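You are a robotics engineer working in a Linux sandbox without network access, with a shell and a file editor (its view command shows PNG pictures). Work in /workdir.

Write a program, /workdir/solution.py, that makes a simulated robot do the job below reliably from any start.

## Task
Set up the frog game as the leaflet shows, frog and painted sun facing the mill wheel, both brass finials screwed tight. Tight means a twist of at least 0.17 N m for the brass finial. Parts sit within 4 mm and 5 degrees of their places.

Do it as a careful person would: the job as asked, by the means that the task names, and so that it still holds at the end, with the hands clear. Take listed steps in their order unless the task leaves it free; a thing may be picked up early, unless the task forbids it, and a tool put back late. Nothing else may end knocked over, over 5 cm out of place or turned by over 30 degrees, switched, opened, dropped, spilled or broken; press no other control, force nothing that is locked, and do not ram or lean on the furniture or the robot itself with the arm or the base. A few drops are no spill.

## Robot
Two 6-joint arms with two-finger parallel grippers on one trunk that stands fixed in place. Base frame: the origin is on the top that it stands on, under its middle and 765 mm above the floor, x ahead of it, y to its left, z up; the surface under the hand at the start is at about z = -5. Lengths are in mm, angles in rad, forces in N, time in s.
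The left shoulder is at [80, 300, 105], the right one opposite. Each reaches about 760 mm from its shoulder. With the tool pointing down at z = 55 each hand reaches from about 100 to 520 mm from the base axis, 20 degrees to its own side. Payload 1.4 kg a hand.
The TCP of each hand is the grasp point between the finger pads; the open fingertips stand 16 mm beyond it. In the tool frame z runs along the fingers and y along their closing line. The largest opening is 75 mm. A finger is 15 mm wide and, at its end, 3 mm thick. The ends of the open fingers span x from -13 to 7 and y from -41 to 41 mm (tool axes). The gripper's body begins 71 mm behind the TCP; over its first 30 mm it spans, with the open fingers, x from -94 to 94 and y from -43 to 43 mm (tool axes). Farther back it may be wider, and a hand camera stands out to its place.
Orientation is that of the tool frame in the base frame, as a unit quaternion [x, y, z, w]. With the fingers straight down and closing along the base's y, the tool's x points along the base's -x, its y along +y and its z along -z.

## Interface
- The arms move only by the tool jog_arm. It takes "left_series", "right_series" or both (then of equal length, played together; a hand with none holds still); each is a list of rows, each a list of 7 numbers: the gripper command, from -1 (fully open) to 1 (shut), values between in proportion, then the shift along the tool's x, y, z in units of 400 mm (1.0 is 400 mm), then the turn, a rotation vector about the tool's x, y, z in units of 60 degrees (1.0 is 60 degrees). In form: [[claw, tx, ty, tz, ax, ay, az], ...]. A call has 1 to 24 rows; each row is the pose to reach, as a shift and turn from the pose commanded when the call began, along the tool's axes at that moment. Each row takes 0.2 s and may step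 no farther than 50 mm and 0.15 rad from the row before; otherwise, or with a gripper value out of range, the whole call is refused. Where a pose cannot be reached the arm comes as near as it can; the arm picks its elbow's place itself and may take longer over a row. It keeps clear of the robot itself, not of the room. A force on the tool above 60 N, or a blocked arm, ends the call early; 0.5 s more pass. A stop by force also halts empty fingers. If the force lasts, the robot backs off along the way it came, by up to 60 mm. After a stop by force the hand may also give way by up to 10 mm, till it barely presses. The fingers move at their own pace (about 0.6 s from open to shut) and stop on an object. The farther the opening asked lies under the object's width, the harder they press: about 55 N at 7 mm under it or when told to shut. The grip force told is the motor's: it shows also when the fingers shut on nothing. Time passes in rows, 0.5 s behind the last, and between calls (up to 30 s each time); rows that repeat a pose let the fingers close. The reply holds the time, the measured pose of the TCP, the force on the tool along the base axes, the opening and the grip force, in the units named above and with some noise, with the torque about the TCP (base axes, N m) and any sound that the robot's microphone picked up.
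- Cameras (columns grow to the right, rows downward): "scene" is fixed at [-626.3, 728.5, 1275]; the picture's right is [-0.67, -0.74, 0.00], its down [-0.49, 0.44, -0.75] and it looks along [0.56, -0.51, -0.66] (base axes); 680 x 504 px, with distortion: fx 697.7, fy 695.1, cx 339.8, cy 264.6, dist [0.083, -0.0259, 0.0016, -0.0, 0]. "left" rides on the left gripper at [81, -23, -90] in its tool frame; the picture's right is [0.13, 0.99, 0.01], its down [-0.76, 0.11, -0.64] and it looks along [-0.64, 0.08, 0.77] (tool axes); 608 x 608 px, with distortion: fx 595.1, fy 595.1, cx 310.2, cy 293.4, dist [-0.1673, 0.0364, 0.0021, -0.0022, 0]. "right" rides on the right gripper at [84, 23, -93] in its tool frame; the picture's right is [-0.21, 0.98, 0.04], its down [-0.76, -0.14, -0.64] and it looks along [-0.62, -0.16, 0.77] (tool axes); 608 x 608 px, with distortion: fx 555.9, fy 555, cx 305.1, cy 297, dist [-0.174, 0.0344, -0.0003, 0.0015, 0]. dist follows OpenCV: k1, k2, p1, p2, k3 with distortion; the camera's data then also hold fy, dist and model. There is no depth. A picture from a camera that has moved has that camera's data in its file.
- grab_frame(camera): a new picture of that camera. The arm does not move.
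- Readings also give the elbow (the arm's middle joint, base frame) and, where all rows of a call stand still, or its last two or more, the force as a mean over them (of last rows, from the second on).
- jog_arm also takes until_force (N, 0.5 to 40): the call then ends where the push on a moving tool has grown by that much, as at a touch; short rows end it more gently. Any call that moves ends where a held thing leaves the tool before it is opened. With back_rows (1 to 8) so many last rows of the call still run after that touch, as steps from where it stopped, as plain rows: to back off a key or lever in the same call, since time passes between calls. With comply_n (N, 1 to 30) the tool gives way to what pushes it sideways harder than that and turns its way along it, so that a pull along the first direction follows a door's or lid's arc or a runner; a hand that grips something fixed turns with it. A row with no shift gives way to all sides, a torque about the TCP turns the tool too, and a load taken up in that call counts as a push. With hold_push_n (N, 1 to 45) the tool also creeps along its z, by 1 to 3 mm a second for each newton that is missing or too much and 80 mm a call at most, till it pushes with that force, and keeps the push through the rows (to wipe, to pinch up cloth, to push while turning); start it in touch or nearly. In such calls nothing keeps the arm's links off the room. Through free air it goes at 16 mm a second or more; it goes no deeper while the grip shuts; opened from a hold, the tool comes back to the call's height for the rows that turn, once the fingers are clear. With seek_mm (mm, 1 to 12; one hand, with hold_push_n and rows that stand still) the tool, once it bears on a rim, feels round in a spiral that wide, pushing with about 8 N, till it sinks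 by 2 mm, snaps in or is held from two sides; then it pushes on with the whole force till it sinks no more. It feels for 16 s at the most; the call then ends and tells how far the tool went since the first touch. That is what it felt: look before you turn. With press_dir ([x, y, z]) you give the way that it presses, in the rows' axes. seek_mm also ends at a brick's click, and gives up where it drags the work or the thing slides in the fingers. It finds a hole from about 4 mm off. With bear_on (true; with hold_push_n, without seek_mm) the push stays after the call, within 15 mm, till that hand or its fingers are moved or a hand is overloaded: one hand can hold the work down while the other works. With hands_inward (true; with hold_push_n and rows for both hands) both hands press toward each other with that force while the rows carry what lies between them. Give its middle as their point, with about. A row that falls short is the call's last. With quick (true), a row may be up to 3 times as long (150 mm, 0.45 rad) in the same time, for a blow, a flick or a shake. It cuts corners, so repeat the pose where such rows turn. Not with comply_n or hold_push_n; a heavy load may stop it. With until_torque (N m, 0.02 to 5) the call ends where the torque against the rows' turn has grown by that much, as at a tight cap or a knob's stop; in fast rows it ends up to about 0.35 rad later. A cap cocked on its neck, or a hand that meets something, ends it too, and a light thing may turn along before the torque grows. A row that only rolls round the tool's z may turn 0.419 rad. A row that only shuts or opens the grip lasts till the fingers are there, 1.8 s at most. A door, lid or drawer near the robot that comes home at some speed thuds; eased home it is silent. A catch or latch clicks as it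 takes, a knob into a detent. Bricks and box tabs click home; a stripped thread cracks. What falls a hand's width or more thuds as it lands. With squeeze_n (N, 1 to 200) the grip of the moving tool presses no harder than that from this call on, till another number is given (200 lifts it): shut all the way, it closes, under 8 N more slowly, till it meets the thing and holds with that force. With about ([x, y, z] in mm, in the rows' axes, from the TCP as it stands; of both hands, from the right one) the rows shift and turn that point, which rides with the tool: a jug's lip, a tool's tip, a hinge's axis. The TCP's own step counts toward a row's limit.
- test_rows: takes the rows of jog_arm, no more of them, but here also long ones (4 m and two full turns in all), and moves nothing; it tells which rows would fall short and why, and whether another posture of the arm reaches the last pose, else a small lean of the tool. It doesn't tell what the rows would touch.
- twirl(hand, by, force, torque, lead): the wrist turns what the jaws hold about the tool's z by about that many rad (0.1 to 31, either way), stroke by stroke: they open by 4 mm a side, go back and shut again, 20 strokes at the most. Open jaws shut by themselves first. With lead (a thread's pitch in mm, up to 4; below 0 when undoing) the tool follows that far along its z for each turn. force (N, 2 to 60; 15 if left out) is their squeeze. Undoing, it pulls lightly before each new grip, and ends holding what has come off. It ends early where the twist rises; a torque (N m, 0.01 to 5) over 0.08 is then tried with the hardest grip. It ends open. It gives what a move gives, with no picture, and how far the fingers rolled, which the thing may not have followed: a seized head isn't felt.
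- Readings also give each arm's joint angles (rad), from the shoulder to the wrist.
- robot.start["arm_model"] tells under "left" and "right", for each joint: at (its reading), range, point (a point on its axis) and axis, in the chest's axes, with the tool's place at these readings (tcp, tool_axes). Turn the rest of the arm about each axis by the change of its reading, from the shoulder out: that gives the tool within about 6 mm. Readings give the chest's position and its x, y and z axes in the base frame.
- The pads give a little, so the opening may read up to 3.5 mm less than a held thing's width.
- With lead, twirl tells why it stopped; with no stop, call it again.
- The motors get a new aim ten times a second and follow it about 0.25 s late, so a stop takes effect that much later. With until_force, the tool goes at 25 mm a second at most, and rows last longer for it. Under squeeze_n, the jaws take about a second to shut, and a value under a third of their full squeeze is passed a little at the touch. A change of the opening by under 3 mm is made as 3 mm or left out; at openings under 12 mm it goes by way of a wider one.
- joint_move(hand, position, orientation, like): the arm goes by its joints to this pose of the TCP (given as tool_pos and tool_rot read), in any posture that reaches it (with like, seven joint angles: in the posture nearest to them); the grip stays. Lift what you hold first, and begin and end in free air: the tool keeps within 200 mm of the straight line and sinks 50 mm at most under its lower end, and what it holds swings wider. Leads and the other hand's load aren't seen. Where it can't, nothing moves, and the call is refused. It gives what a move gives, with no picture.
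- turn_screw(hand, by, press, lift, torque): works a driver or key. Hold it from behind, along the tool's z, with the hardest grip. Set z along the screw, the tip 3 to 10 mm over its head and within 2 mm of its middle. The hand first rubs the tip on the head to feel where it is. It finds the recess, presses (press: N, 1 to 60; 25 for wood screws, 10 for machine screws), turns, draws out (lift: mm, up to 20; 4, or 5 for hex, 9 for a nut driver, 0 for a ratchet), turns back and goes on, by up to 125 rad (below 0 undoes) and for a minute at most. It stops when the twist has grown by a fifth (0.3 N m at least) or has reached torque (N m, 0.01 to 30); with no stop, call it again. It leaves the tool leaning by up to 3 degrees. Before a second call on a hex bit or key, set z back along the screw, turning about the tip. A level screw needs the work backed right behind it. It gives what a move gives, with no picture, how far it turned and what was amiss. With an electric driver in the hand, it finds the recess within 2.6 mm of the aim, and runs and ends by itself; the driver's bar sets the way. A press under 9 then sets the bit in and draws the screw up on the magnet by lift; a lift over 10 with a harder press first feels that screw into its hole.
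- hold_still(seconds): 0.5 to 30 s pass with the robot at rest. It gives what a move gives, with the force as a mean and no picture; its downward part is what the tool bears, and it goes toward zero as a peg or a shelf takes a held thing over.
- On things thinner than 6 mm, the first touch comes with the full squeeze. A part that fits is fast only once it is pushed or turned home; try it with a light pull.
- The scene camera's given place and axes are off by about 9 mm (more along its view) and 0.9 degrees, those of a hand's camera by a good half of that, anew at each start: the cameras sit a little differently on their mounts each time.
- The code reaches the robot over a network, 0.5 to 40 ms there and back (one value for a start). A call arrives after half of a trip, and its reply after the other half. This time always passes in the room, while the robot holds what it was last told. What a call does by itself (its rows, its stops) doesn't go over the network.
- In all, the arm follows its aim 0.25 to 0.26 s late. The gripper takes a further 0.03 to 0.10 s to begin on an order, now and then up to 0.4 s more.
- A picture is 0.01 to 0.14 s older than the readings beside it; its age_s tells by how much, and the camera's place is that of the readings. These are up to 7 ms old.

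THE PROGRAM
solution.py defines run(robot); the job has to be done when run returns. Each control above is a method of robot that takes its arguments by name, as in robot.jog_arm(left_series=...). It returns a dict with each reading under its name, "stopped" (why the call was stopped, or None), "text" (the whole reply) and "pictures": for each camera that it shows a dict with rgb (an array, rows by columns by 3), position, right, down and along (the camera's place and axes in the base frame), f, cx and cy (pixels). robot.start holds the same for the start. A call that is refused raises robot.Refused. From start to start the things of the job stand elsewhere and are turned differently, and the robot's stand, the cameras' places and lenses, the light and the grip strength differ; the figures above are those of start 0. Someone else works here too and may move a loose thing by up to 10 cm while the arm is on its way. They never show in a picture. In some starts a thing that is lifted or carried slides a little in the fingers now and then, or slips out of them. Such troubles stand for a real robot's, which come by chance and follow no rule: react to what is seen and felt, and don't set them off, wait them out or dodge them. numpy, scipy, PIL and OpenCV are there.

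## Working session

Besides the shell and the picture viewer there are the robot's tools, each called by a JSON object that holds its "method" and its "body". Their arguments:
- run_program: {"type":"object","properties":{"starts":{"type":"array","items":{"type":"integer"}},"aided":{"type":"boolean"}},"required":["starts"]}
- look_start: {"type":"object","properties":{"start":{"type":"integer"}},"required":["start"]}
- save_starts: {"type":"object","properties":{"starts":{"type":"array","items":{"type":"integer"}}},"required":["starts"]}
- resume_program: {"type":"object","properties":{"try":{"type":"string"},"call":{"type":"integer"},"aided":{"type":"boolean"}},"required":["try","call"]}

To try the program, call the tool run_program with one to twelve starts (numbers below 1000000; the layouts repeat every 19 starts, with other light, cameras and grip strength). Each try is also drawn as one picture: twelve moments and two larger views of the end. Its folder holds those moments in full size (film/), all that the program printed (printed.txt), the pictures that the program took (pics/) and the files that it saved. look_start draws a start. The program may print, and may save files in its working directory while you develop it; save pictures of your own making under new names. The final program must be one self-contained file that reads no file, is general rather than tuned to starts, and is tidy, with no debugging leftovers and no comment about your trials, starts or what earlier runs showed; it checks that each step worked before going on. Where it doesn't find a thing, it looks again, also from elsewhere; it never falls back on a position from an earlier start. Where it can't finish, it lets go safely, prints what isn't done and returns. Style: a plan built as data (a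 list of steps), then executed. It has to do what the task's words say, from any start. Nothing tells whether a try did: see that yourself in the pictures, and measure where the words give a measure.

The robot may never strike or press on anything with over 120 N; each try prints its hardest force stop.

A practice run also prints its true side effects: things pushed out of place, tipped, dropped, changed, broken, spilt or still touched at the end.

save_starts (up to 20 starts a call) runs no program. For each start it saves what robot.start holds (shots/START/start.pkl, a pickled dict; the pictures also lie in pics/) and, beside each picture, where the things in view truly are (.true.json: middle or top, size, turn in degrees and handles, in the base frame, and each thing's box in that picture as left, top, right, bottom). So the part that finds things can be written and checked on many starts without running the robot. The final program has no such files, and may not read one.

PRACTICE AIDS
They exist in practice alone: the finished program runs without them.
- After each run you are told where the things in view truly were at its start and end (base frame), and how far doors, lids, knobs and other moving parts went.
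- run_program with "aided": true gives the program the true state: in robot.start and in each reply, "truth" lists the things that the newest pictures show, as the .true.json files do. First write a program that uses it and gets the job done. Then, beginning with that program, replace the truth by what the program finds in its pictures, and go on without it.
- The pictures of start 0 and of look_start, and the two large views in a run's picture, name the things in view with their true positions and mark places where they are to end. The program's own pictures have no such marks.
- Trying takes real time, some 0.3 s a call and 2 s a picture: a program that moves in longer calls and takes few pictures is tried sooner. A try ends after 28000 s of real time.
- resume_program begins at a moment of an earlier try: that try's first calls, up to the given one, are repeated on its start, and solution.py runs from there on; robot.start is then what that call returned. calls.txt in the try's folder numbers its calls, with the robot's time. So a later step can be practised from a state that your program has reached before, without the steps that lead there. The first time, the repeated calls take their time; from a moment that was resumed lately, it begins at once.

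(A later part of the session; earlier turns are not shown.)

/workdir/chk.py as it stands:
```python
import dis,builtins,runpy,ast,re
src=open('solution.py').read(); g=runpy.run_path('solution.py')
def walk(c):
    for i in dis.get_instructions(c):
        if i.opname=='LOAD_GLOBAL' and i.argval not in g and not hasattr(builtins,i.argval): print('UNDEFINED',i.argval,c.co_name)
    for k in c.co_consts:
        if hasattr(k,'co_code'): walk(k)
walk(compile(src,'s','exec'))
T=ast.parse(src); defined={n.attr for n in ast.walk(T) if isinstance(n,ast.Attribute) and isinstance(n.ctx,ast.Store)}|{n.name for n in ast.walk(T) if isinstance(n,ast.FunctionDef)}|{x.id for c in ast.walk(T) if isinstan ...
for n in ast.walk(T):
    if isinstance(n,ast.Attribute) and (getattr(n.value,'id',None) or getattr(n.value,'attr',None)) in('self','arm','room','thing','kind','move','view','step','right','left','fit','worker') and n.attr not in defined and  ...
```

```bash
cd /workdir && ls -d */ | head -50 && wc -l src/*.py && ls -d tries/053* 2>/dev/null; cat bad.sh lg.sh b.sh
```

```text
__pycache__/
pics/
runs/
shots/
src/
src_ctx10/
src_ctx5/
src_ctx9/
start0/
sv/
v/
   115 src/a_base.py
   254 src/b_cam.py
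   207 src/b_solid.py
   208 src/c_parts.py
   291 src/d_arm.py
   359 src/e_room.py
   230 src/f_find.py
   289 src/g_scout.py
   403 src/h_fit.py
   167 src/i_job.py
  2523 total
for t in "$@"; do echo "== $t"; grep "TROUBLE\|AGAIN\|CABINET\|LOST\|FAILED\|DEAD\| ! \|Error" runs/$t/log.txt | cut -c1-${W:-170} | head -${N:-14}; done
grep -v "register\| found \|^ \|^$\|^During\|^Trace" runs/$1/log.txt | awk -v a=${2:-0} -v b=${3:-99999} '$1>=a && $1<=b' | cut -c1-${4:-130}
cd /workdir; cat src/[a-x]_*.py dev.py $1 > solution.py; python3 chk.py
```

```bash
cd /workdir && cat src/a_base.py src/c_parts.py src/d_arm.py
```

```text
"""Sets up the frog game in the leaflet's order.

Lengths are in mm, angles in rad, poses are 4 x 4 matrices.  The cabinet's frame has its
origin in the middle of the green top, x away from the robot and z up.
"""
import contextlib
import copy
import functools
import itertools
from dataclasses import dataclass, field

import cv2
import numpy as np
from scipy.optimize import least_squares
from scipy.sparse.csgraph import dijkstra
from scipy.spatial import ConvexHull
from scipy.spatial.distance import cdist
from scipy.spatial.transform import Rotation

X, Y, Z = np.eye(3)
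DEG = np.pi / 180


class Trouble(Exception):
    """A step could not be done as planned."""


class Lost(Trouble):
    """A part is not where it was thought to be."""

    def __init__(self, thing, why):
        super().__init__(f"the {thing.kind.name} {why}")
        self.thing = thing


# ---------------------------------------------------------------- poses

def frame(rot=None, pos=(0, 0, 0)):
    pose = np.eye(4)
    if rot is not None:
        pose[:3, :3] = rot
    pose[:3, 3] = pos
    return pose


def shift(*pos):
    return frame(None, np.ravel(pos))


def turn(axis, angle=1.0):
    return frame(cv2.Rodrigues(np.asarray(axis, float) * angle)[0])


def twist(v):
    """The pose of a shift v[:3] and a rotation vector v[3:]."""
    return frame(cv2.Rodrigues(np.array(v[3:6], float))[0], v[:3])


def rotvec(pose):
    return Rotation.from_matrix(pose[..., :3, :3]).as_rotvec()


def inv(pose):
    out = np.array(pose)
    out[..., :3, :3] = np.swapaxes(pose[..., :3, :3], -1, -2)
    out[..., :3, 3] = -(out[..., :3, :3] @ pose[..., :3, 3:])[..., 0]
    return out


def apply(pose, points):
    return np.asarray(points, float) @ pose[:3, :3].T + pose[:3, 3]


def about(point, pose):
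    """The motion `pose`, carried out about `point`."""
    return shift(point) @ pose @ shift(-np.asarray(point))


def unit(v):
    return v / (np.linalg.norm(v, axis=-1, keepdims=True) + 1e-12)


def gap(a, b):
    """Distance and angle between two poses."""
    return np.linalg.norm(a[:3, 3] - b[:3, 3]), np.linalg.norm(rotvec(inv(a) @ b))


def in_steps(poses, far, angle):
    """The poses after the first, with more between them wherever a step would be longer than given."""
    steps = []
    for a, b in zip(poses, poses[1:]):
        count = int(np.divide(gap(a, b), (far, angle)).max()) + 1
        steps += [frame((a @ turn(rotvec(inv(a) @ b), u))[:3, :3], a[:3, 3] + u * (b[:3, 3] - a[:3, 3]))
                  for u in np.arange(1, count + 1) / count]
    return steps


def heading(pose):
    return np.arctan2(pose[1, 0], pose[0, 0])


def tool_rot(yaw, pitch, roll=0.0):
    """A tool that points down, pitched toward the direction `yaw`."""
    return turn(Z, yaw) @ turn(Y, np.pi - pitch) @ turn(Z, roll)


def spins(axis, angles):
    """Rotations about the axis 0, 1 or 2 for a whole array of angles."""
    out = np.tile(np.eye(4), np.shape(angles) + (1, 1))
    i, j = (axis + 1) % 3, (axis + 2) % 3
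    out[..., i, i] = out[..., j, j] = np.cos(angles)
    out[..., j, i] = np.sin(angles)
    out[..., i, j] = -np.sin(angles)
    return out



# ---------------------------------------------------------------- the gripper

OPEN_WIDTH = 75.0
PAD = 8.0
FINGER = np.array([(14.5, 4, -5, 0, 2.1), (2, 6.6, -15.8, 0, 5), (-13, 6.3, -29.7, 0.8, 7.8),
                   (-71, 7, -82, 4.2, 32)])


@functools.cache
def gripper_solid(width):
    levels = [block((front, rear), (width / 2 + inner, width / 2 + outer), (z,))
              for z, front, rear, inner, outer in FINGER]
    fingers = [piece for pair in zip(levels, levels[1:]) for piece in mirrored(np.vstack(pair), Y)]
    return Solid(fingers + [block((-94, 7), (-68, 68), (-100, -68))], 4)


@functools.cache
def gripper_balls(width):
    """Balls (x, y, z, radius) that fill the gripper."""
    balls = []
    for z in (14, 9, 4, -2, -10, -20, -32, -46, -62):
        front, rear, inner, outer = (np.interp(-z, -FINGER[:, 0], FINGER[:, k]) for k in range(1, 5))
        r = max((outer - inner) / 2, 1.5)
        for x in np.linspace(front - r, rear + r, int((front - rear) / max(2.4 * r, 6)) + 1):
            balls += [(x, side * (width / 2 + inner + r), z, r) for side in (-1, 1)]
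    balls += [(-88, side * (width / 2 + 16), -62, 13) for side in (-1, 1)]
    balls += [(x, y, -86, 18) for x in (-76, -44, -11) for y in (-50, -17, 17, 50)]
    return np.array(balls + [(-44, 0, z, 33) for z in (-115, -145, -170)])


# ---------------------------------------------------------------- the parts

def pinches(points, axis, width, ahead, tilts, cost=0.0):
    """Grips (tool pose, width, cost) that close along `axis` with the pads at the points.

    The tool points along `ahead`, tilted about the axis.
    """
    grips = []
    for point, tilt, side in itertools.product(points, tilts, (-1, 1)):
        z = apply(turn(axis, tilt * DEG), ahead)
        rot = np.c_[np.cross(side * axis, z), side * axis, z]
        grips.append((frame(rot, point - PAD * z), width, cost + abs(tilt) / 90))
    return grips


def end_to_end(low, high):
    """Grips by both ends, for a part that lies where there is no room beside it."""
    return [(spin @ tool, width, cost) for spin in turns(Z, 24)
            for tool, width, cost in pinches([(-2, 0, (low + high) / 2)], Z, high - low, X, [0], 1.5)]


def turns(axis, count):
    return [turn(axis, 2 * np.pi * k / count) for k in range(count)]


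class Kind:
    """A kind of part, in a frame in which it stands upright on its seat at z = 0.

    `groups` are lists of convex pieces, and each group gets one box for keeping clear of it.
    `twins` are the turns that leave it alike, `downs` the ways in which it may lie, `leans` those in
    which it may lean on something, and `depth` is how far it goes into its seat.  `tint` gives
    its green and blue as shares of its red, and how far they may be off.
    """

    def __init__(self, name, groups, grips=(), twins=(np.eye(4),), downs=(-Z,), depth=0.0, step=2.0, leans=(),
                 tint=(1, 1, 9)):
        self.name, self.twins, self.depth, self.tint = name, twins, depth, tint
        self.stable, self.rise = len(downs), min(depth, 28) + 10
        self.solid = Solid([piece for group in groups for piece in group], step)
        self.small = self.solid.radius < 80
        self.bounds = np.array([(np.vstack(g).min(0), np.vstack(g).max(0)) for g in groups])
        hull = ConvexHull(self.solid.corners)
        self.rests = []
        for down in [hull.equations[(hull.equations[:, :3] @ down).argmax(), :3] for down in downs] + list(leans):
            level = frame(Rotation.align_vectors([-Z], [down])[0].as_matrix())
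            self.rests.append(shift(*-apply(level, self.solid.middle)[:2], (self.solid.corners @ unit(down)).max()) @ level)
        self.core = np.vstack([(piece + piece.mean(0)) / 2 for piece in self.solid.pieces])
        grips = [g for g in grips if self.admits(g[0], g[1] + 6)]
        self.grips, self.widths, self.costs = (np.array([g[k] for g in grips]) for k in range(3))
        spots = self.solid.points[np.unique((self.solid.points // (3 * step)), axis=0, return_index=True)[1]]
        self.balls = np.c_[spots, np.zeros(len(spots))]

    def admits(self, tool, width):
        """Whether the gripper, this far open, can come to a pose along its fingers."""
        balls = gripper_balls(width)
        centres = apply(tool, balls[:, :3] - block([0], [0], (0, 8, 18, 30))[:, None])
        near = np.linalg.norm(centres - self.solid.middle, axis=2) < self.solid.radius + balls[:, 3]
        return (self.solid.distance(centres[near]) > balls[near.nonzero()[1], 3] - 0.5).all()


def frog_kind():
    body = [egg((2.8, 0, 22.3), (24.2, 16.9, 13.9), 0.44), *mirrored(egg((12, 15.7, 13.6), (15.1, 6.7, 12), -0.1), Y),
            *mirrored(egg((-18.9, 14.7, 11.5), (7, 6.3, 2.7)), Y)]
    head = [egg((-12.8, 0, 41.4), (17.5, 16.2, 5.9), 0.59), egg((-16.5, 0, 27), (17, 16.2, 3.5), -0.1),
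            *mirrored(egg((-8.8, 9, 47.2), (4.1,) * 3), Y)]
    tilts, steep = range(-60, 61, 10), [*range(-160, -60, 10), *range(70, 161, 10)]
    grips = (pinches([(x, 0, z) for x in (-4, 2) for z in (7, 10)], Y, 44, -Z, tilts) + pinches([5 * Z], Y, 44, -Z, steep)
             + pinches([(-14, 0, 5)], Y, 44, X, range(-30, 31, 5), 1.0)
             + pinches([7 * Z, 10 * Z], X, 55, -Z, tilts, 0.6) + pinches([5 * Z], X, 55, -Z, steep, 0.6))
    return Kind("frog", [[tiers((27.6, 22.6, 0), (27.6, 22.6, 8.9))], body, head,
                         [tiers((11.7, 7.7, 0), (11.7, 7.7, -12), (10.2, 6.2, -14))]], grips,
                downs=[-Z, *mirrored(unit(0.7 * X - Z), X), *mirrored(unit(0.8 * Y - Z), Y),
                       *mirrored(unit(Y + 0.2 * Z), Y), *mirrored(unit(0.54 * Y + 0.23 * Z - X), Y), unit(X + 1.1 * Z), -X],
                depth=14, tint=(0.69, 0.2, 0.16))


def fork_kind():
    prong = slab([(2.7, 23), (8, 23), (8, 36), (4.9, 36), (2.7, 31.7)], -5.8, 5.8)
    points, tilts = [(0, 0, z) for z in (14, 20)], range(-70, 71, 10)
    return Kind("fork", [[tiers((8, 5.8, 0), (8, 5.8, 23)), *mirrored(prong, X)],
                         [tiers((4.8, 3.8, 0), (4.8, 3.8, -12), (3.8, 2.8, -14))]],
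                pinches(points, Y, 12, -Z, tilts) + pinches(points, X, 16, -Z, tilts) + end_to_end(-14, 36),
                turns(Z, 2), [-Z, unit(X - 0.05 * Z), unit(Y - 0.05 * Z)], 14, 1.5,
                [side + up * Z for side in (X, Y) for up in (-3, -0.4, 0.3)], (0.6, 0.1, 0.17))


def wheel_kind():
    discs = [apply(turn(X, np.pi / 2), d) for d in mirrored(lathe((16, 16), (16, 18)), Z)]
    axle = apply(turn(X, np.pi / 2), lathe((1.9, -35), (1.9, 35), sides=8))
    grips = (pinches([(0, 0, -4)], X, 31, -Z, range(-40, 41, 10))
             + pinches([(0, 0, 12)], Y, 36, -Z, [0], 1.0))
    grips = [(spin @ tool, width, cost) for spin in turns(Y, 18) for tool, width, cost in grips]
    return Kind("wheel", [discs + [apply(turn(X, np.pi / 2), lathe((14.5, -16), (14.5, 16)))], [axle]], grips,
                turns(Y, 18), depth=13, leans=[0.2 * Y - Z], tint=(0.34, 0.22, 0.18))


def bridge_kind():
    ring = [[(r * np.cos(a), 8 + r * np.sin(a)) for r in (20.2, 29)] for a in np.linspace(0, np.pi, 13)]
    arch = [slab(a + b, -7.9, 7.9) for a, b in zip(ring, ring[1:])]
    legs = mirrored(block((20.2, 29), (-7.9, 7.9), (0, 8)), X)
    pins = mirrored(lathe((2.9, 0), (2.9, -9.7), (1.7, -12), sides=10) + 24 * X, X)
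    tilts = range(-130, 131, 10)
    grips = (pinches([(0, 0, 31)], Y, 16, -Z, range(-60, 61, 10))
             + pinches([(0, y, z) for y in (-2, 0, 2) for z in (7, 10)], X, 58, -Z, tilts, 0.2))
    for a in np.arange(15, 166, 25) * DEG:
        out = np.array([np.cos(a), 0, np.sin(a)])
        for side in (-1, 1):
            grips += pinches([8 * Z + 24.5 * out - 1.5 * side * Y], out, 11, side * Y, range(-40, 41, 10), 0.8)
    return Kind("bridge", [arch[:3] + legs[:1], arch[3:9], arch[9:] + legs[1:], pins[:1], pins[1:]], grips,
                turns(Z, 2), [Y], 12, leans=[-Z, Y - 0.45 * Z, Y + 0.3 * Z, *mirrored(Y + 0.3 * X, X)],
                tint=(0.86, 0.75, 0.33))


POST_HEIGHT, STUD = 100.0, 9.0


def post_kind():
    pillar = np.vstack([block((3.3, 13), (3.3, 13), (0, POST_HEIGHT - 4)), block((4.8, 11.7), (4.8, 11.7), (POST_HEIGHT,))])
    body = [tiers((7.1, 7.1, 0), (7.1, 7.1, POST_HEIGHT)), *[apply(t, pillar) for t in turns(Z, 4)]]
    grips = [(t @ tool, width, cost) for t in turns(Z, 2)[:1] + turns(Z, 4)[1:2]
             for tool, width, cost in pinches([(0, 0, z) for z in (72, 84)], Y, 26, -Z, range(-70, 71, 10))
             + pinches([(0, 0, z) for z in (15, 50, 85)], Y, 26, -Z, [s * a for s in (-1, 1) for a in (60, 90, 120)], 1.5)]
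    return Kind("post", [body, [lathe((2.8, POST_HEIGHT), (2.8, POST_HEIGHT + STUD), sides=10)],
                         [tiers((7.7, 7.7, 0), (7.7, 7.7, -25), (6, 6, -28))]], grips, turns(Z, 4), [-Z, Y], 28, 4,
                tint=(0.64, 0.32, 0.2))


SUN, PANEL_GRIP = 66.0 * Z, 112.0


def panel_kind():
    a = np.linspace(0, np.pi, 17)
    arch = slab(np.c_[90 * np.cos(a), 95 + 30 * np.sin(a)], -3, 3)
    return Kind("panel", [[block((-117.3, 117.3), (-3, 3), (0, 95))], [arch]],
                pinches([PANEL_GRIP * Z], Y, 6, -Z, range(-60, 61, 5)), depth=POST_HEIGHT, step=6)


def fence_kind():
    outline = [(-29.6, 0), (132.3, 0), (132.3, 95), (105.3, 95), (-29.6, 39.5)]
    points = [(x, 0, 39.5 + 0.411 * (x + 29.6) - 15) for x in (35, 50, 65, 80, 95)]
    return Kind("fence", [[slab(outline, -3, 3)], [tiers((15.3, 3, 0), (15.3, 3, -9.5), (13.8, 1.8, -12))]],
                [g for p in points for g in pinches([p], Y, 6, -Z, range(-70, 71, 10), abs(p[0] - 62) / 60)],
                depth=POST_HEIGHT, step=5)


def finial_kind():
    knob = lathe((12.4, 14), (12.4, 26.5), (10.8, 29.2), (6.2, 31.2), (0.5, 32))
    grips = [(t @ tool, width, cost) for t in turns(Z, 36)[:18]
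             for tool, width, cost in pinches([(0, 0, 21)], Y, 25, -Z, [-46, -43, 43, 46, *range(-130, 131, 10)])]
    return Kind("finial", [[lathe((15, 0), (15, 3)), lathe((7.5, 3), (7.5, 14), sides=16), knob]], grips + end_to_end(0, 32),
                turns(Z, 36), [-Z, unit(X + 0.1 * Z)], STUD, leans=[0.35 * X - Z], tint=(0.7, 0.18, 0.17))


def board_kind(name, holders):
    """A board with holders (x, y, half length, half width, height) on it."""
    return Kind(name, [[block((-165, 165), (-125, 125), (-8, 0))]]
                + [[block((x - a, x + a), (y - b, y + b), (0, h))] for x, y, a, b, h in holders], step=4)


def leaflet_kind():
    kind = Kind("leaflet", [[block((0, 3), (-210, 210), (0, 300))]], step=12)
    kind.rests = [shift(-73, 0, 1) @ turn(Y, 29 * DEG)]
    return kind


KINDS = {kind.name: kind for kind in (
    frog_kind(), fork_kind(), wheel_kind(), bridge_kind(), post_kind(), panel_kind(), fence_kind(), finial_kind(),
    Kind("cabinet", [[tiers((*CABINET_HALF, -CABINET_HEIGHT), (*CABINET_HALF, 0))]], step=10), leaflet_kind(),
    board_kind("board", [(-100, 60, 26, 22, 15.5), (-110, -60, 11, 32, 13.5), (-40, -60, 11, 32, 13.5),
                         (10, 90, 12, 12, 15.5), (10, 30, 12, 12, 15.5), (50, -33, 12, 4, 24.5), (50, -87, 12, 4, 24.5)]),
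    board_kind("rack", [(-70, -90, 18, 18, 30), (70, -90, 18, 18, 30)]))}
FORK_HOLDERS = np.array([(10, 90, 15.5), (10, 30, 15.5)])
RACK_PLACES = [("post", shift(-70, -90, 30)), ("post", shift(70, -90, 30)), ("fence", shift(-51.5, -30, 15)),
               ("fence", shift(-51.5, 30, 15)), ("panel", shift(0, 90, 7))]
LADEN_RACK = Kind("rack", [KINDS["rack"].solid.pieces] + [[apply(place, piece) for piece in KINDS[name].solid.pieces]
                                                          for name, place in RACK_PLACES], step=8)

# ---------------------------------------------------------------- the arms

UPPER_ARM, FOREARM, WRIST_LINK = 264.06, np.array([-60.0, 0, 245.0]), 74.0
TCP_FROM_WRIST, CAMERA_MIDDLE = np.array([44.0, 0, 166.25]), -11.0 * Z
LINK_MASSES = (1.4, 1.0, 0.45, 1.1)
< truncated lines 330-341 >
...he thing in the
    fingers, `held` its pose on the tool and `burden` its weight.
    """

    def __init__(self, robot, name):
        self.robot, self.name = robot, name
        start, used = robot.start, [0, 1, 3, 4, 5, 6]
        model = start["arm_model"][name]
        self.side = 1 if name == "left" else -1
        self.signs = np.array([-self.side, 1, 1, 1, -self.side, -self.side])
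        self.zero = np.array([0, 0, 0, 0, np.pi / 2, 0])
        self.range = np.sort((np.array(model["range"])[used] - self.zero[:, None]) * self.signs[:, None])
        self.base = np.array([*model["point"][0][:2], start["chest position"][2]])
        self.stand = shift(self.base)
        self.offset, self.sag, self.play = np.zeros(6), np.zeros(6), np.zeros(6)
        self.lash, self.droop = np.zeros(6), np.zeros(6)
        self.motors = None
        self.claw = -1.0
        self.load, self.held, self.burden = None, np.eye(4), 0.0
        self.note(start)
        self.commanded = self.read
        self.told_mount = inv(self.read) @ View(start["pictures"][name]).told
        self.mount = self.told_mount
        self.camera_solid = Solid([apply(self.mount, block((-14, 14), (-14, 14), (-26, 2))),
                                   np.vstack([apply(self.mount, block((-4, 4), (-8, 0), [-20])),
                                              block([-10], (-4, 4), (-150, -140))])], 10)

    def links(self, joints):
        """Poses of the shoulder, elbow, wrist pitch joint, wrist and tool."""
        q = np.asarray(joints, float)
        shoulder = self.stand @ spins(2, q[..., 0]) @ shift(20, 0, 0) @ spins(1, q[..., 1])
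        elbow = shoulder @ shift(0, 0, UPPER_ARM) @ spins(1, q[..., 2])
        pitch = elbow @ shift(FOREARM) @ spins(1, q[..., 3])
        wrist = pitch @ shift(0, 0, WRIST_LINK) @ spins(0, q[..., 4])
        return shoulder, elbow, pitch, wrist, wrist @ spins(2, q[..., 5]) @ shift(TCP_FROM_WRIST)

    def forward(self, joints):
        return self.links(joints)[-1]

    def solve(self, poses):
        """Joints for tool poses, and how far (rad) they stay within the limits; below 0 is out of reach."""
        poses = inv(self.stand) @ np.asarray(poses)
        wrist = poses[..., :3, 3] - poses[..., :3, :3] @ TCP_FROM_WRIST
        yaw, radius = np.arctan2(wrist[..., 1], wrist[..., 0]), np.hypot(wrist[..., 0], wrist[..., 1])
        rot = spins(2, -yaw) @ poses
        pitch = np.arctan2(rot[..., 0, 2], rot[..., 2, 2]) % (2 * np.pi)
        out = radius - 20 - WRIST_LINK * np.sin(pitch)
        up = wrist[..., 2] - WRIST_LINK * np.cos(pitch)
        fore = np.linalg.norm(FOREARM)
        cos = (out ** 2 + up ** 2 - UPPER_ARM ** 2 - fore ** 2) / (2 * UPPER_ARM * fore)
        bend = np.arccos(np.clip(cos, -1, 1))
        shoulder = np.arctan2(out, up) - np.arctan2(fore * np.sin(bend), UPPER_ARM + fore * np.cos(bend))
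        elbow = bend + np.arctan2(-FOREARM[0], FOREARM[2])
        joints = np.stack([yaw, shoulder, elbow, pitch - shoulder - elbow, -np.arcsin(np.clip(rot[..., 1, 2], -1, 1)),
                           np.arctan2(rot[..., 1, 0], rot[..., 1, 1])], -1)
        motors = joints - self.offset
        room = np.minimum(motors - self.range[:, 0], self.range[:, 1] - motors).min(-1)
        return joints, np.min([room, np.where(cos < 1, bend - 0.2, 0.8 - cos), (radius - 60) / 300], 0)

    def camera_room(self, joints):
        """How much nearer the robot would let the hand's camera come to the arm's foot and upper arm."""
        shoulder, *_, tool = self.links(joints - self.offset)
        camera = tool @ self.told_mount @ shift(CAMERA_MIDDLE)
        foot, upper = ((inv(link) @ camera)[..., :3, 3] for link in (self.stand, shoulder))
        return np.minimum(np.linalg.norm(foot - foot[..., 2:].clip(None, 0) * Z, axis=-1) - 95,
                          np.linalg.norm(upper - upper[..., 2:].clip(0, UPPER_ARM) * Z, axis=-1) - 80)

    def least_turn(self, tool, point, axis):
        """The least angle by which a tool pose must be turned about an axis through a point to come within reach."""
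        angles = np.arange(56) * DEG
        return angles[self.solve([about(point, turn(axis, a)) @ tool for a in angles])[1].clip(None, 0.05).argmax()]

    def motors_at(self, reading):
        return self.solve(self.stand @ shift(-self.base) @ reading)[0]

    def reading_at(self, motors):
        return shift(self.base) @ inv(self.stand) @ self.forward(motors)

    def loads(self, joints):
        """The torque that gravity puts on each joint, in N m."""
        shoulder, elbow, pitch, wrist, tool = self.links(joints)
        p = [f[..., :3, 3] for f in (shoulder, elbow, pitch, wrist, tool)]
        middles = [(p[0] + p[1]) / 2, (p[1] + p[2]) / 2, 0.3 * p[2] + 0.7 * p[3], 0.8 * p[3] + 0.2 * p[4]]
        axes = [shoulder[..., :3, 1]] * 3 + [wrist[..., :3, 0], tool[..., :3, 2]]
        torques = [np.zeros(p[0].shape[:-1])]
        for axis, k in zip(axes, (0, 1, 2, 3, 3)):
            lever = sum(m * (c - p[k]) for m, c in zip(LINK_MASSES[k:], middles[k:]))
            torques.append((np.cross(lever, -9.81e-3 * Z) * axis).sum(-1))
        return np.stack(torques, -1)

    def errors(self, joints, lash):
        loads = self.loads(joints)
        return self.offset + self.sag * loads + self.play * np.tanh(loads / PLAY_TORQUE) - BACKLASH * lash

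    def true_joints(self, motors, lash):
        return motors + self.errors(motors + self.offset, lash)

    def motor_joints(self, joints, lash):
        return joints - self.errors(joints, lash)

    @property
    def joints(self):
        return self.true_joints(self.motors, self.lash)

    @property
    def tool(self):
        return self.forward(self.joints)

    def note(self, reply):
        """Takes in the readings of a reply."""
        self.read = frame(Rotation.from_quat(reply[self.name + "_tool_rot"]).as_matrix(),
                          reply[self.name + "_tool_pos"])
        self.width = reply[self.name + "_width"]
        self.force = np.array(reply[self.name + "_wrist_force"])
        self.torque = np.array(reply[self.name + "_ft_torque"])
        self.moved_to(self.motors_at(self.read))
        if self.load:
            self.load.pose = self.tool @ self.held

    def moved_to(self, motors):
        if self.motors is not None:
            self.lash = np.clip(self.lash + (motors - self.motors) / (0.12 * DEG), -1, 1)
        self.motors = motors

    def picture(self):
        view = View(self.robot.grab_frame(camera=self.name)["pictures"][self.name], self)
        self.moved_to(self.motors_at(view.told @ inv(self.told_mount)))
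        view.joints, view.lash, view.width = self.motors, self.lash, self.width
        view.pose = self.tool @ self.mount
        view.screens = [(gripper_solid(round(self.width)), self.tool, 1.0)]
        return view

    def yielding(self, joints, force):
        """How far the joints' commands must lead for the middle of the load to be pushed with a force."""
        shoulder, elbow, pitch, wrist, tool = self.links(joints)
        point = tool @ self.held @ [*(self.load.kind.solid.middle if self.load else (0, 0, 0)), 1]
        hinges = [(self.stand, 2), (shoulder, 1), (elbow, 1), (pitch, 1), (wrist, 0), (wrist, 2)]
        return np.stack([np.cross(f[..., :3, k], (point - f[..., 3])[..., :3]) @ force for f, k in hinges], -1) / STIFFNESS

    def commands(self, joints, lash, lead, push):
        """The poses to command for true joints, so that the load is borne and pushed with a force."""
        motors = self.motor_joints(joints, lash) + self.yielding(joints, self.burden * Z + push) + self.droop + lead
        return self.reading_at(np.clip(motors, self.range[:, 0] + 0.004, self.range[:, 1] - 0.004))

    def send(self, poses, **options):
        """Sends commanded poses as rows."""
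        poses = in_steps([self.commanded, *poses], 48, 0.145)
        while True:
            rows, origin = [], inv(self.commanded)
            for pose in poses[:20]:
                step = origin @ pose
                if rows and np.linalg.norm(rotvec(step)) > 2.4:
                    break
                rows.append([float(v) for v in (self.claw, *step[:3, 3] / 400, *rotvec(step) / (60 * DEG))])
            try:
                reply = self.robot.jog_arm(**{self.name + "_series": rows}, **options)
            except self.robot.Refused as refusal:
                raise Trouble(f"a move is refused ({refusal})") from refusal
            self.note(reply)
            self.cut_short = bool(reply["stopped"]) or "out of reach" in reply["text"]
            self.commanded = self.read if self.cut_short else poses[len(rows) - 1]
            poses = poses[len(rows):]
            if self.load and self.claw == 1 and (self.width < 2 or "left the tool" in str(reply["stopped"])):
                raise Lost(self.load, "has slipped out of the fingers")
            if self.cut_short or not poses:
                return

    def follow(self, path, pace=40.0, rest=0, push=0.0):
        """Moves through true joint angles, at most `pace` mm a row, and stands still for `rest` rows."""
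        path = np.vstack([self.joints, path])
        dense = np.vstack([np.linspace(a, b, int(np.abs(b - a).max() / (pace / 4000)) + 2)[1:]
                           for a, b in zip(path, path[1:])])
        way = np.clip((dense - np.vstack([np.tile(path[0], (4, 1)), dense])[:len(dense)]) / (0.1 * DEG), -1, 1)
        aims, poses = self.commands(dense, way, FRICTION_LAG * way, push), [self.commanded]
        for aim, following in zip(aims, aims[1:]):
            far, angle = gap(poses[-1], following)
            if far > pace or angle > pace / 300:
                poses.append(aim)
        self.send(poses[1:] + [aims[-1]] * (1 + rest))

    def glide(self, tools, pace=12.0, rest=0, push=0.0):
        """Moves the tool in straight lines through poses."""
        joints, room = self.solve(in_steps([self.tool, *tools], 6, 0.04))
        if room.min() < -0.1:
            raise Trouble(f"a place is out of the {self.name} arm's reach")
        self.follow(joints, pace, rest, push)

    def shake(self, goal, size=1.0, push=0.0):
        """Goes to a pose close by with a fading wiggle, which works the joints through their friction."""
        self.send(self.commands(self.solve(goal)[0], 0, size * WIGGLE, push))

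    def weigh(self):
        """Learns the load's weight from how far it draws the joints from their commands."""
        self.shake(self.tool)
        per_newton = self.yielding(self.joints, Z)
        self.burden = max(0, (self.motors_at(self.commanded) - self.motors) @ per_newton / (per_newton @ per_newton))

    def trim(self, goal, point, gains):
        """Shifts later commands by shares of what a point on the tool misses at `goal`.  Gives the miss."""
        miss, askew = apply(goal, point) - apply(self.tool, point), rotvec(goal @ inv(self.tool))
        askew *= max(0, 1 - 0.3 * DEG / (np.linalg.norm(askew) + 1e-9)) * gains[0]
        better = shift(miss * gains) @ about(apply(goal, point), turn(askew)) @ goal
        self.droop = np.clip(self.droop + self.solve(better)[0] - self.solve(goal)[0], -0.1, 0.1)
        return miss

    def settle(self, goal, point=(0, 0, 0), within=0.5, tries=4):
        """Brings a point on the tool to rest where `goal` puts it."""
        for _ in range(tries):
            self.shake(goal)
            miss = self.trim(goal, point, np.full(3, 0.7))
            if np.linalg.norm(miss * [1, 1, 0.4]) < within:
                break

    def relax(self):
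        """Takes the command back to where the tool is, so that it pushes on nothing."""
        self.droop, self.burden = np.zeros(6), 0.0
        self.send([self.read])

    def set_width(self, width):
        self.claw = float(np.clip(1 - 2 * width / OPEN_WIDTH, -1, 1))

    def grip(self, width, **options):
        self.set_width(width)
        self.send([self.commanded], **options)


def sight_fingers(arm, views):
    """Finds where the camera sits against the fingers, which stay sharp in a mean of pictures."""
    mean = copy.copy(views[0])
    mean.rgb, mean.screens = np.mean([v.rgb for v in views], 0, np.float32), []
    vars(mean).pop("grain", None)
    mean.pose = mount = arm.told_mount
    rot, spread = mount[:3, :3], np.diag([7, 7, 7, 0.4 * DEG, 0.4 * DEG, 0.4 * DEG])
    doubt = np.block([[rot, np.cross(mount[:3, 3], rot.T).T], [np.zeros((3, 3)), rot]]) @ spread
    fit = max((fit_solid([mean], gripper_solid(round(mean.width)), np.eye(4), doubt, (), (30, 20, 12, 8, 5, 3, 2, 2),
                         0.01, shift(rot @ off)) for off in block(range(-18, 19, 6), range(-18, 19, 6), (-11, 0, 11))),
              key=lambda f: f.score)
    trace('fingers', arm.name, fit.score, fit.pose[:3, 3], rotvec(fit.pose) / DEG)
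    arm.finger_mount, arm.mount_doubt = mount, spread
    if fit.score > 0.35:
        arm.finger_mount = inv(fit.pose) @ mount
        arm.mount_doubt = spread @ np.linalg.cholesky(4 * np.linalg.inv(fit.info) + np.diag([0.003] * 3 + [0.1] * 3))
    arm.mount = arm.finger_mount


def calibrate(arms, views, cabinet):
    """Fits the arms' errors and the cabinet's pose to the views that show it.  Gives how far each misses it."""
    usual = np.array([np.zeros(6), [0, 0.03, 0.06, 0.2, 0.5, 0.1], [0, 0.25, 0.1, 0.11, 0.11, 0.04]]) * DEG
    doubt = np.array([[0.7, 0.5, 0.5, 4, 4, 4], [0, 0.015, 0.06, 0.12, 0.3, 0.3], [0, 0.07, 0, 0.07, 0.04, 0.03]]) * DEG
    chest, showing = np.mean([arm.base for arm in arms], 0), [view for view in views if view.on_cabinet is not None]

    def adopt(v):
        for arm, w in zip(arms, v[6:].reshape(len(arms), 27)):
            arm.offset, arm.sag, arm.play = usual + doubt * w[:18].reshape(3, 6)
            arm.stand = about(chest, turn([0.2 * v[4], 1.5 * v[5], 0], DEG)) @ shift(arm.base + w[18:21])
            arm.mount = arm.finger_mount @ twist(arm.mount_doubt @ w[21:])
        return shift(cabinet.pose[:3, 3] + 100 * v[:3]) @ turn(Z, heading(cabinet.pose) + v[3])

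    def misses(v):
        placed, out = adopt(v), [v]
        for arm in arms:
            own = [(view.joints, view.lash, inv(view.on_cabinet)) for view in showing if view.arm is arm]
            if own:
                motors, lash, seen = (np.array(column) for column in zip(*own))
                miss = inv(placed) @ arm.forward(arm.true_joints(motors, lash)) @ arm.mount @ seen
                miss = np.c_[miss[:, :3, 3] / 0.5, rotvec(miss) / (0.1 * DEG)]
                out.append((miss / (1 + (miss ** 2).mean(1, keepdims=True) / 4) ** 0.4).ravel())
        return np.concatenate(out)

    cabinet.pose = adopt(least_squares(misses, np.zeros(6 + 27 * len(arms)), max_nfev=60).x)
    for view in views:
        tool = view.arm.forward(view.arm.true_joints(view.joints, view.lash))
        view.pose, view.screens[0] = tool @ view.arm.mount, (view.screens[0][0], tool, 1.0)
    return np.array([gap(view.pose @ inv(view.on_cabinet), cabinet.pose)[0] for view in showing])
```

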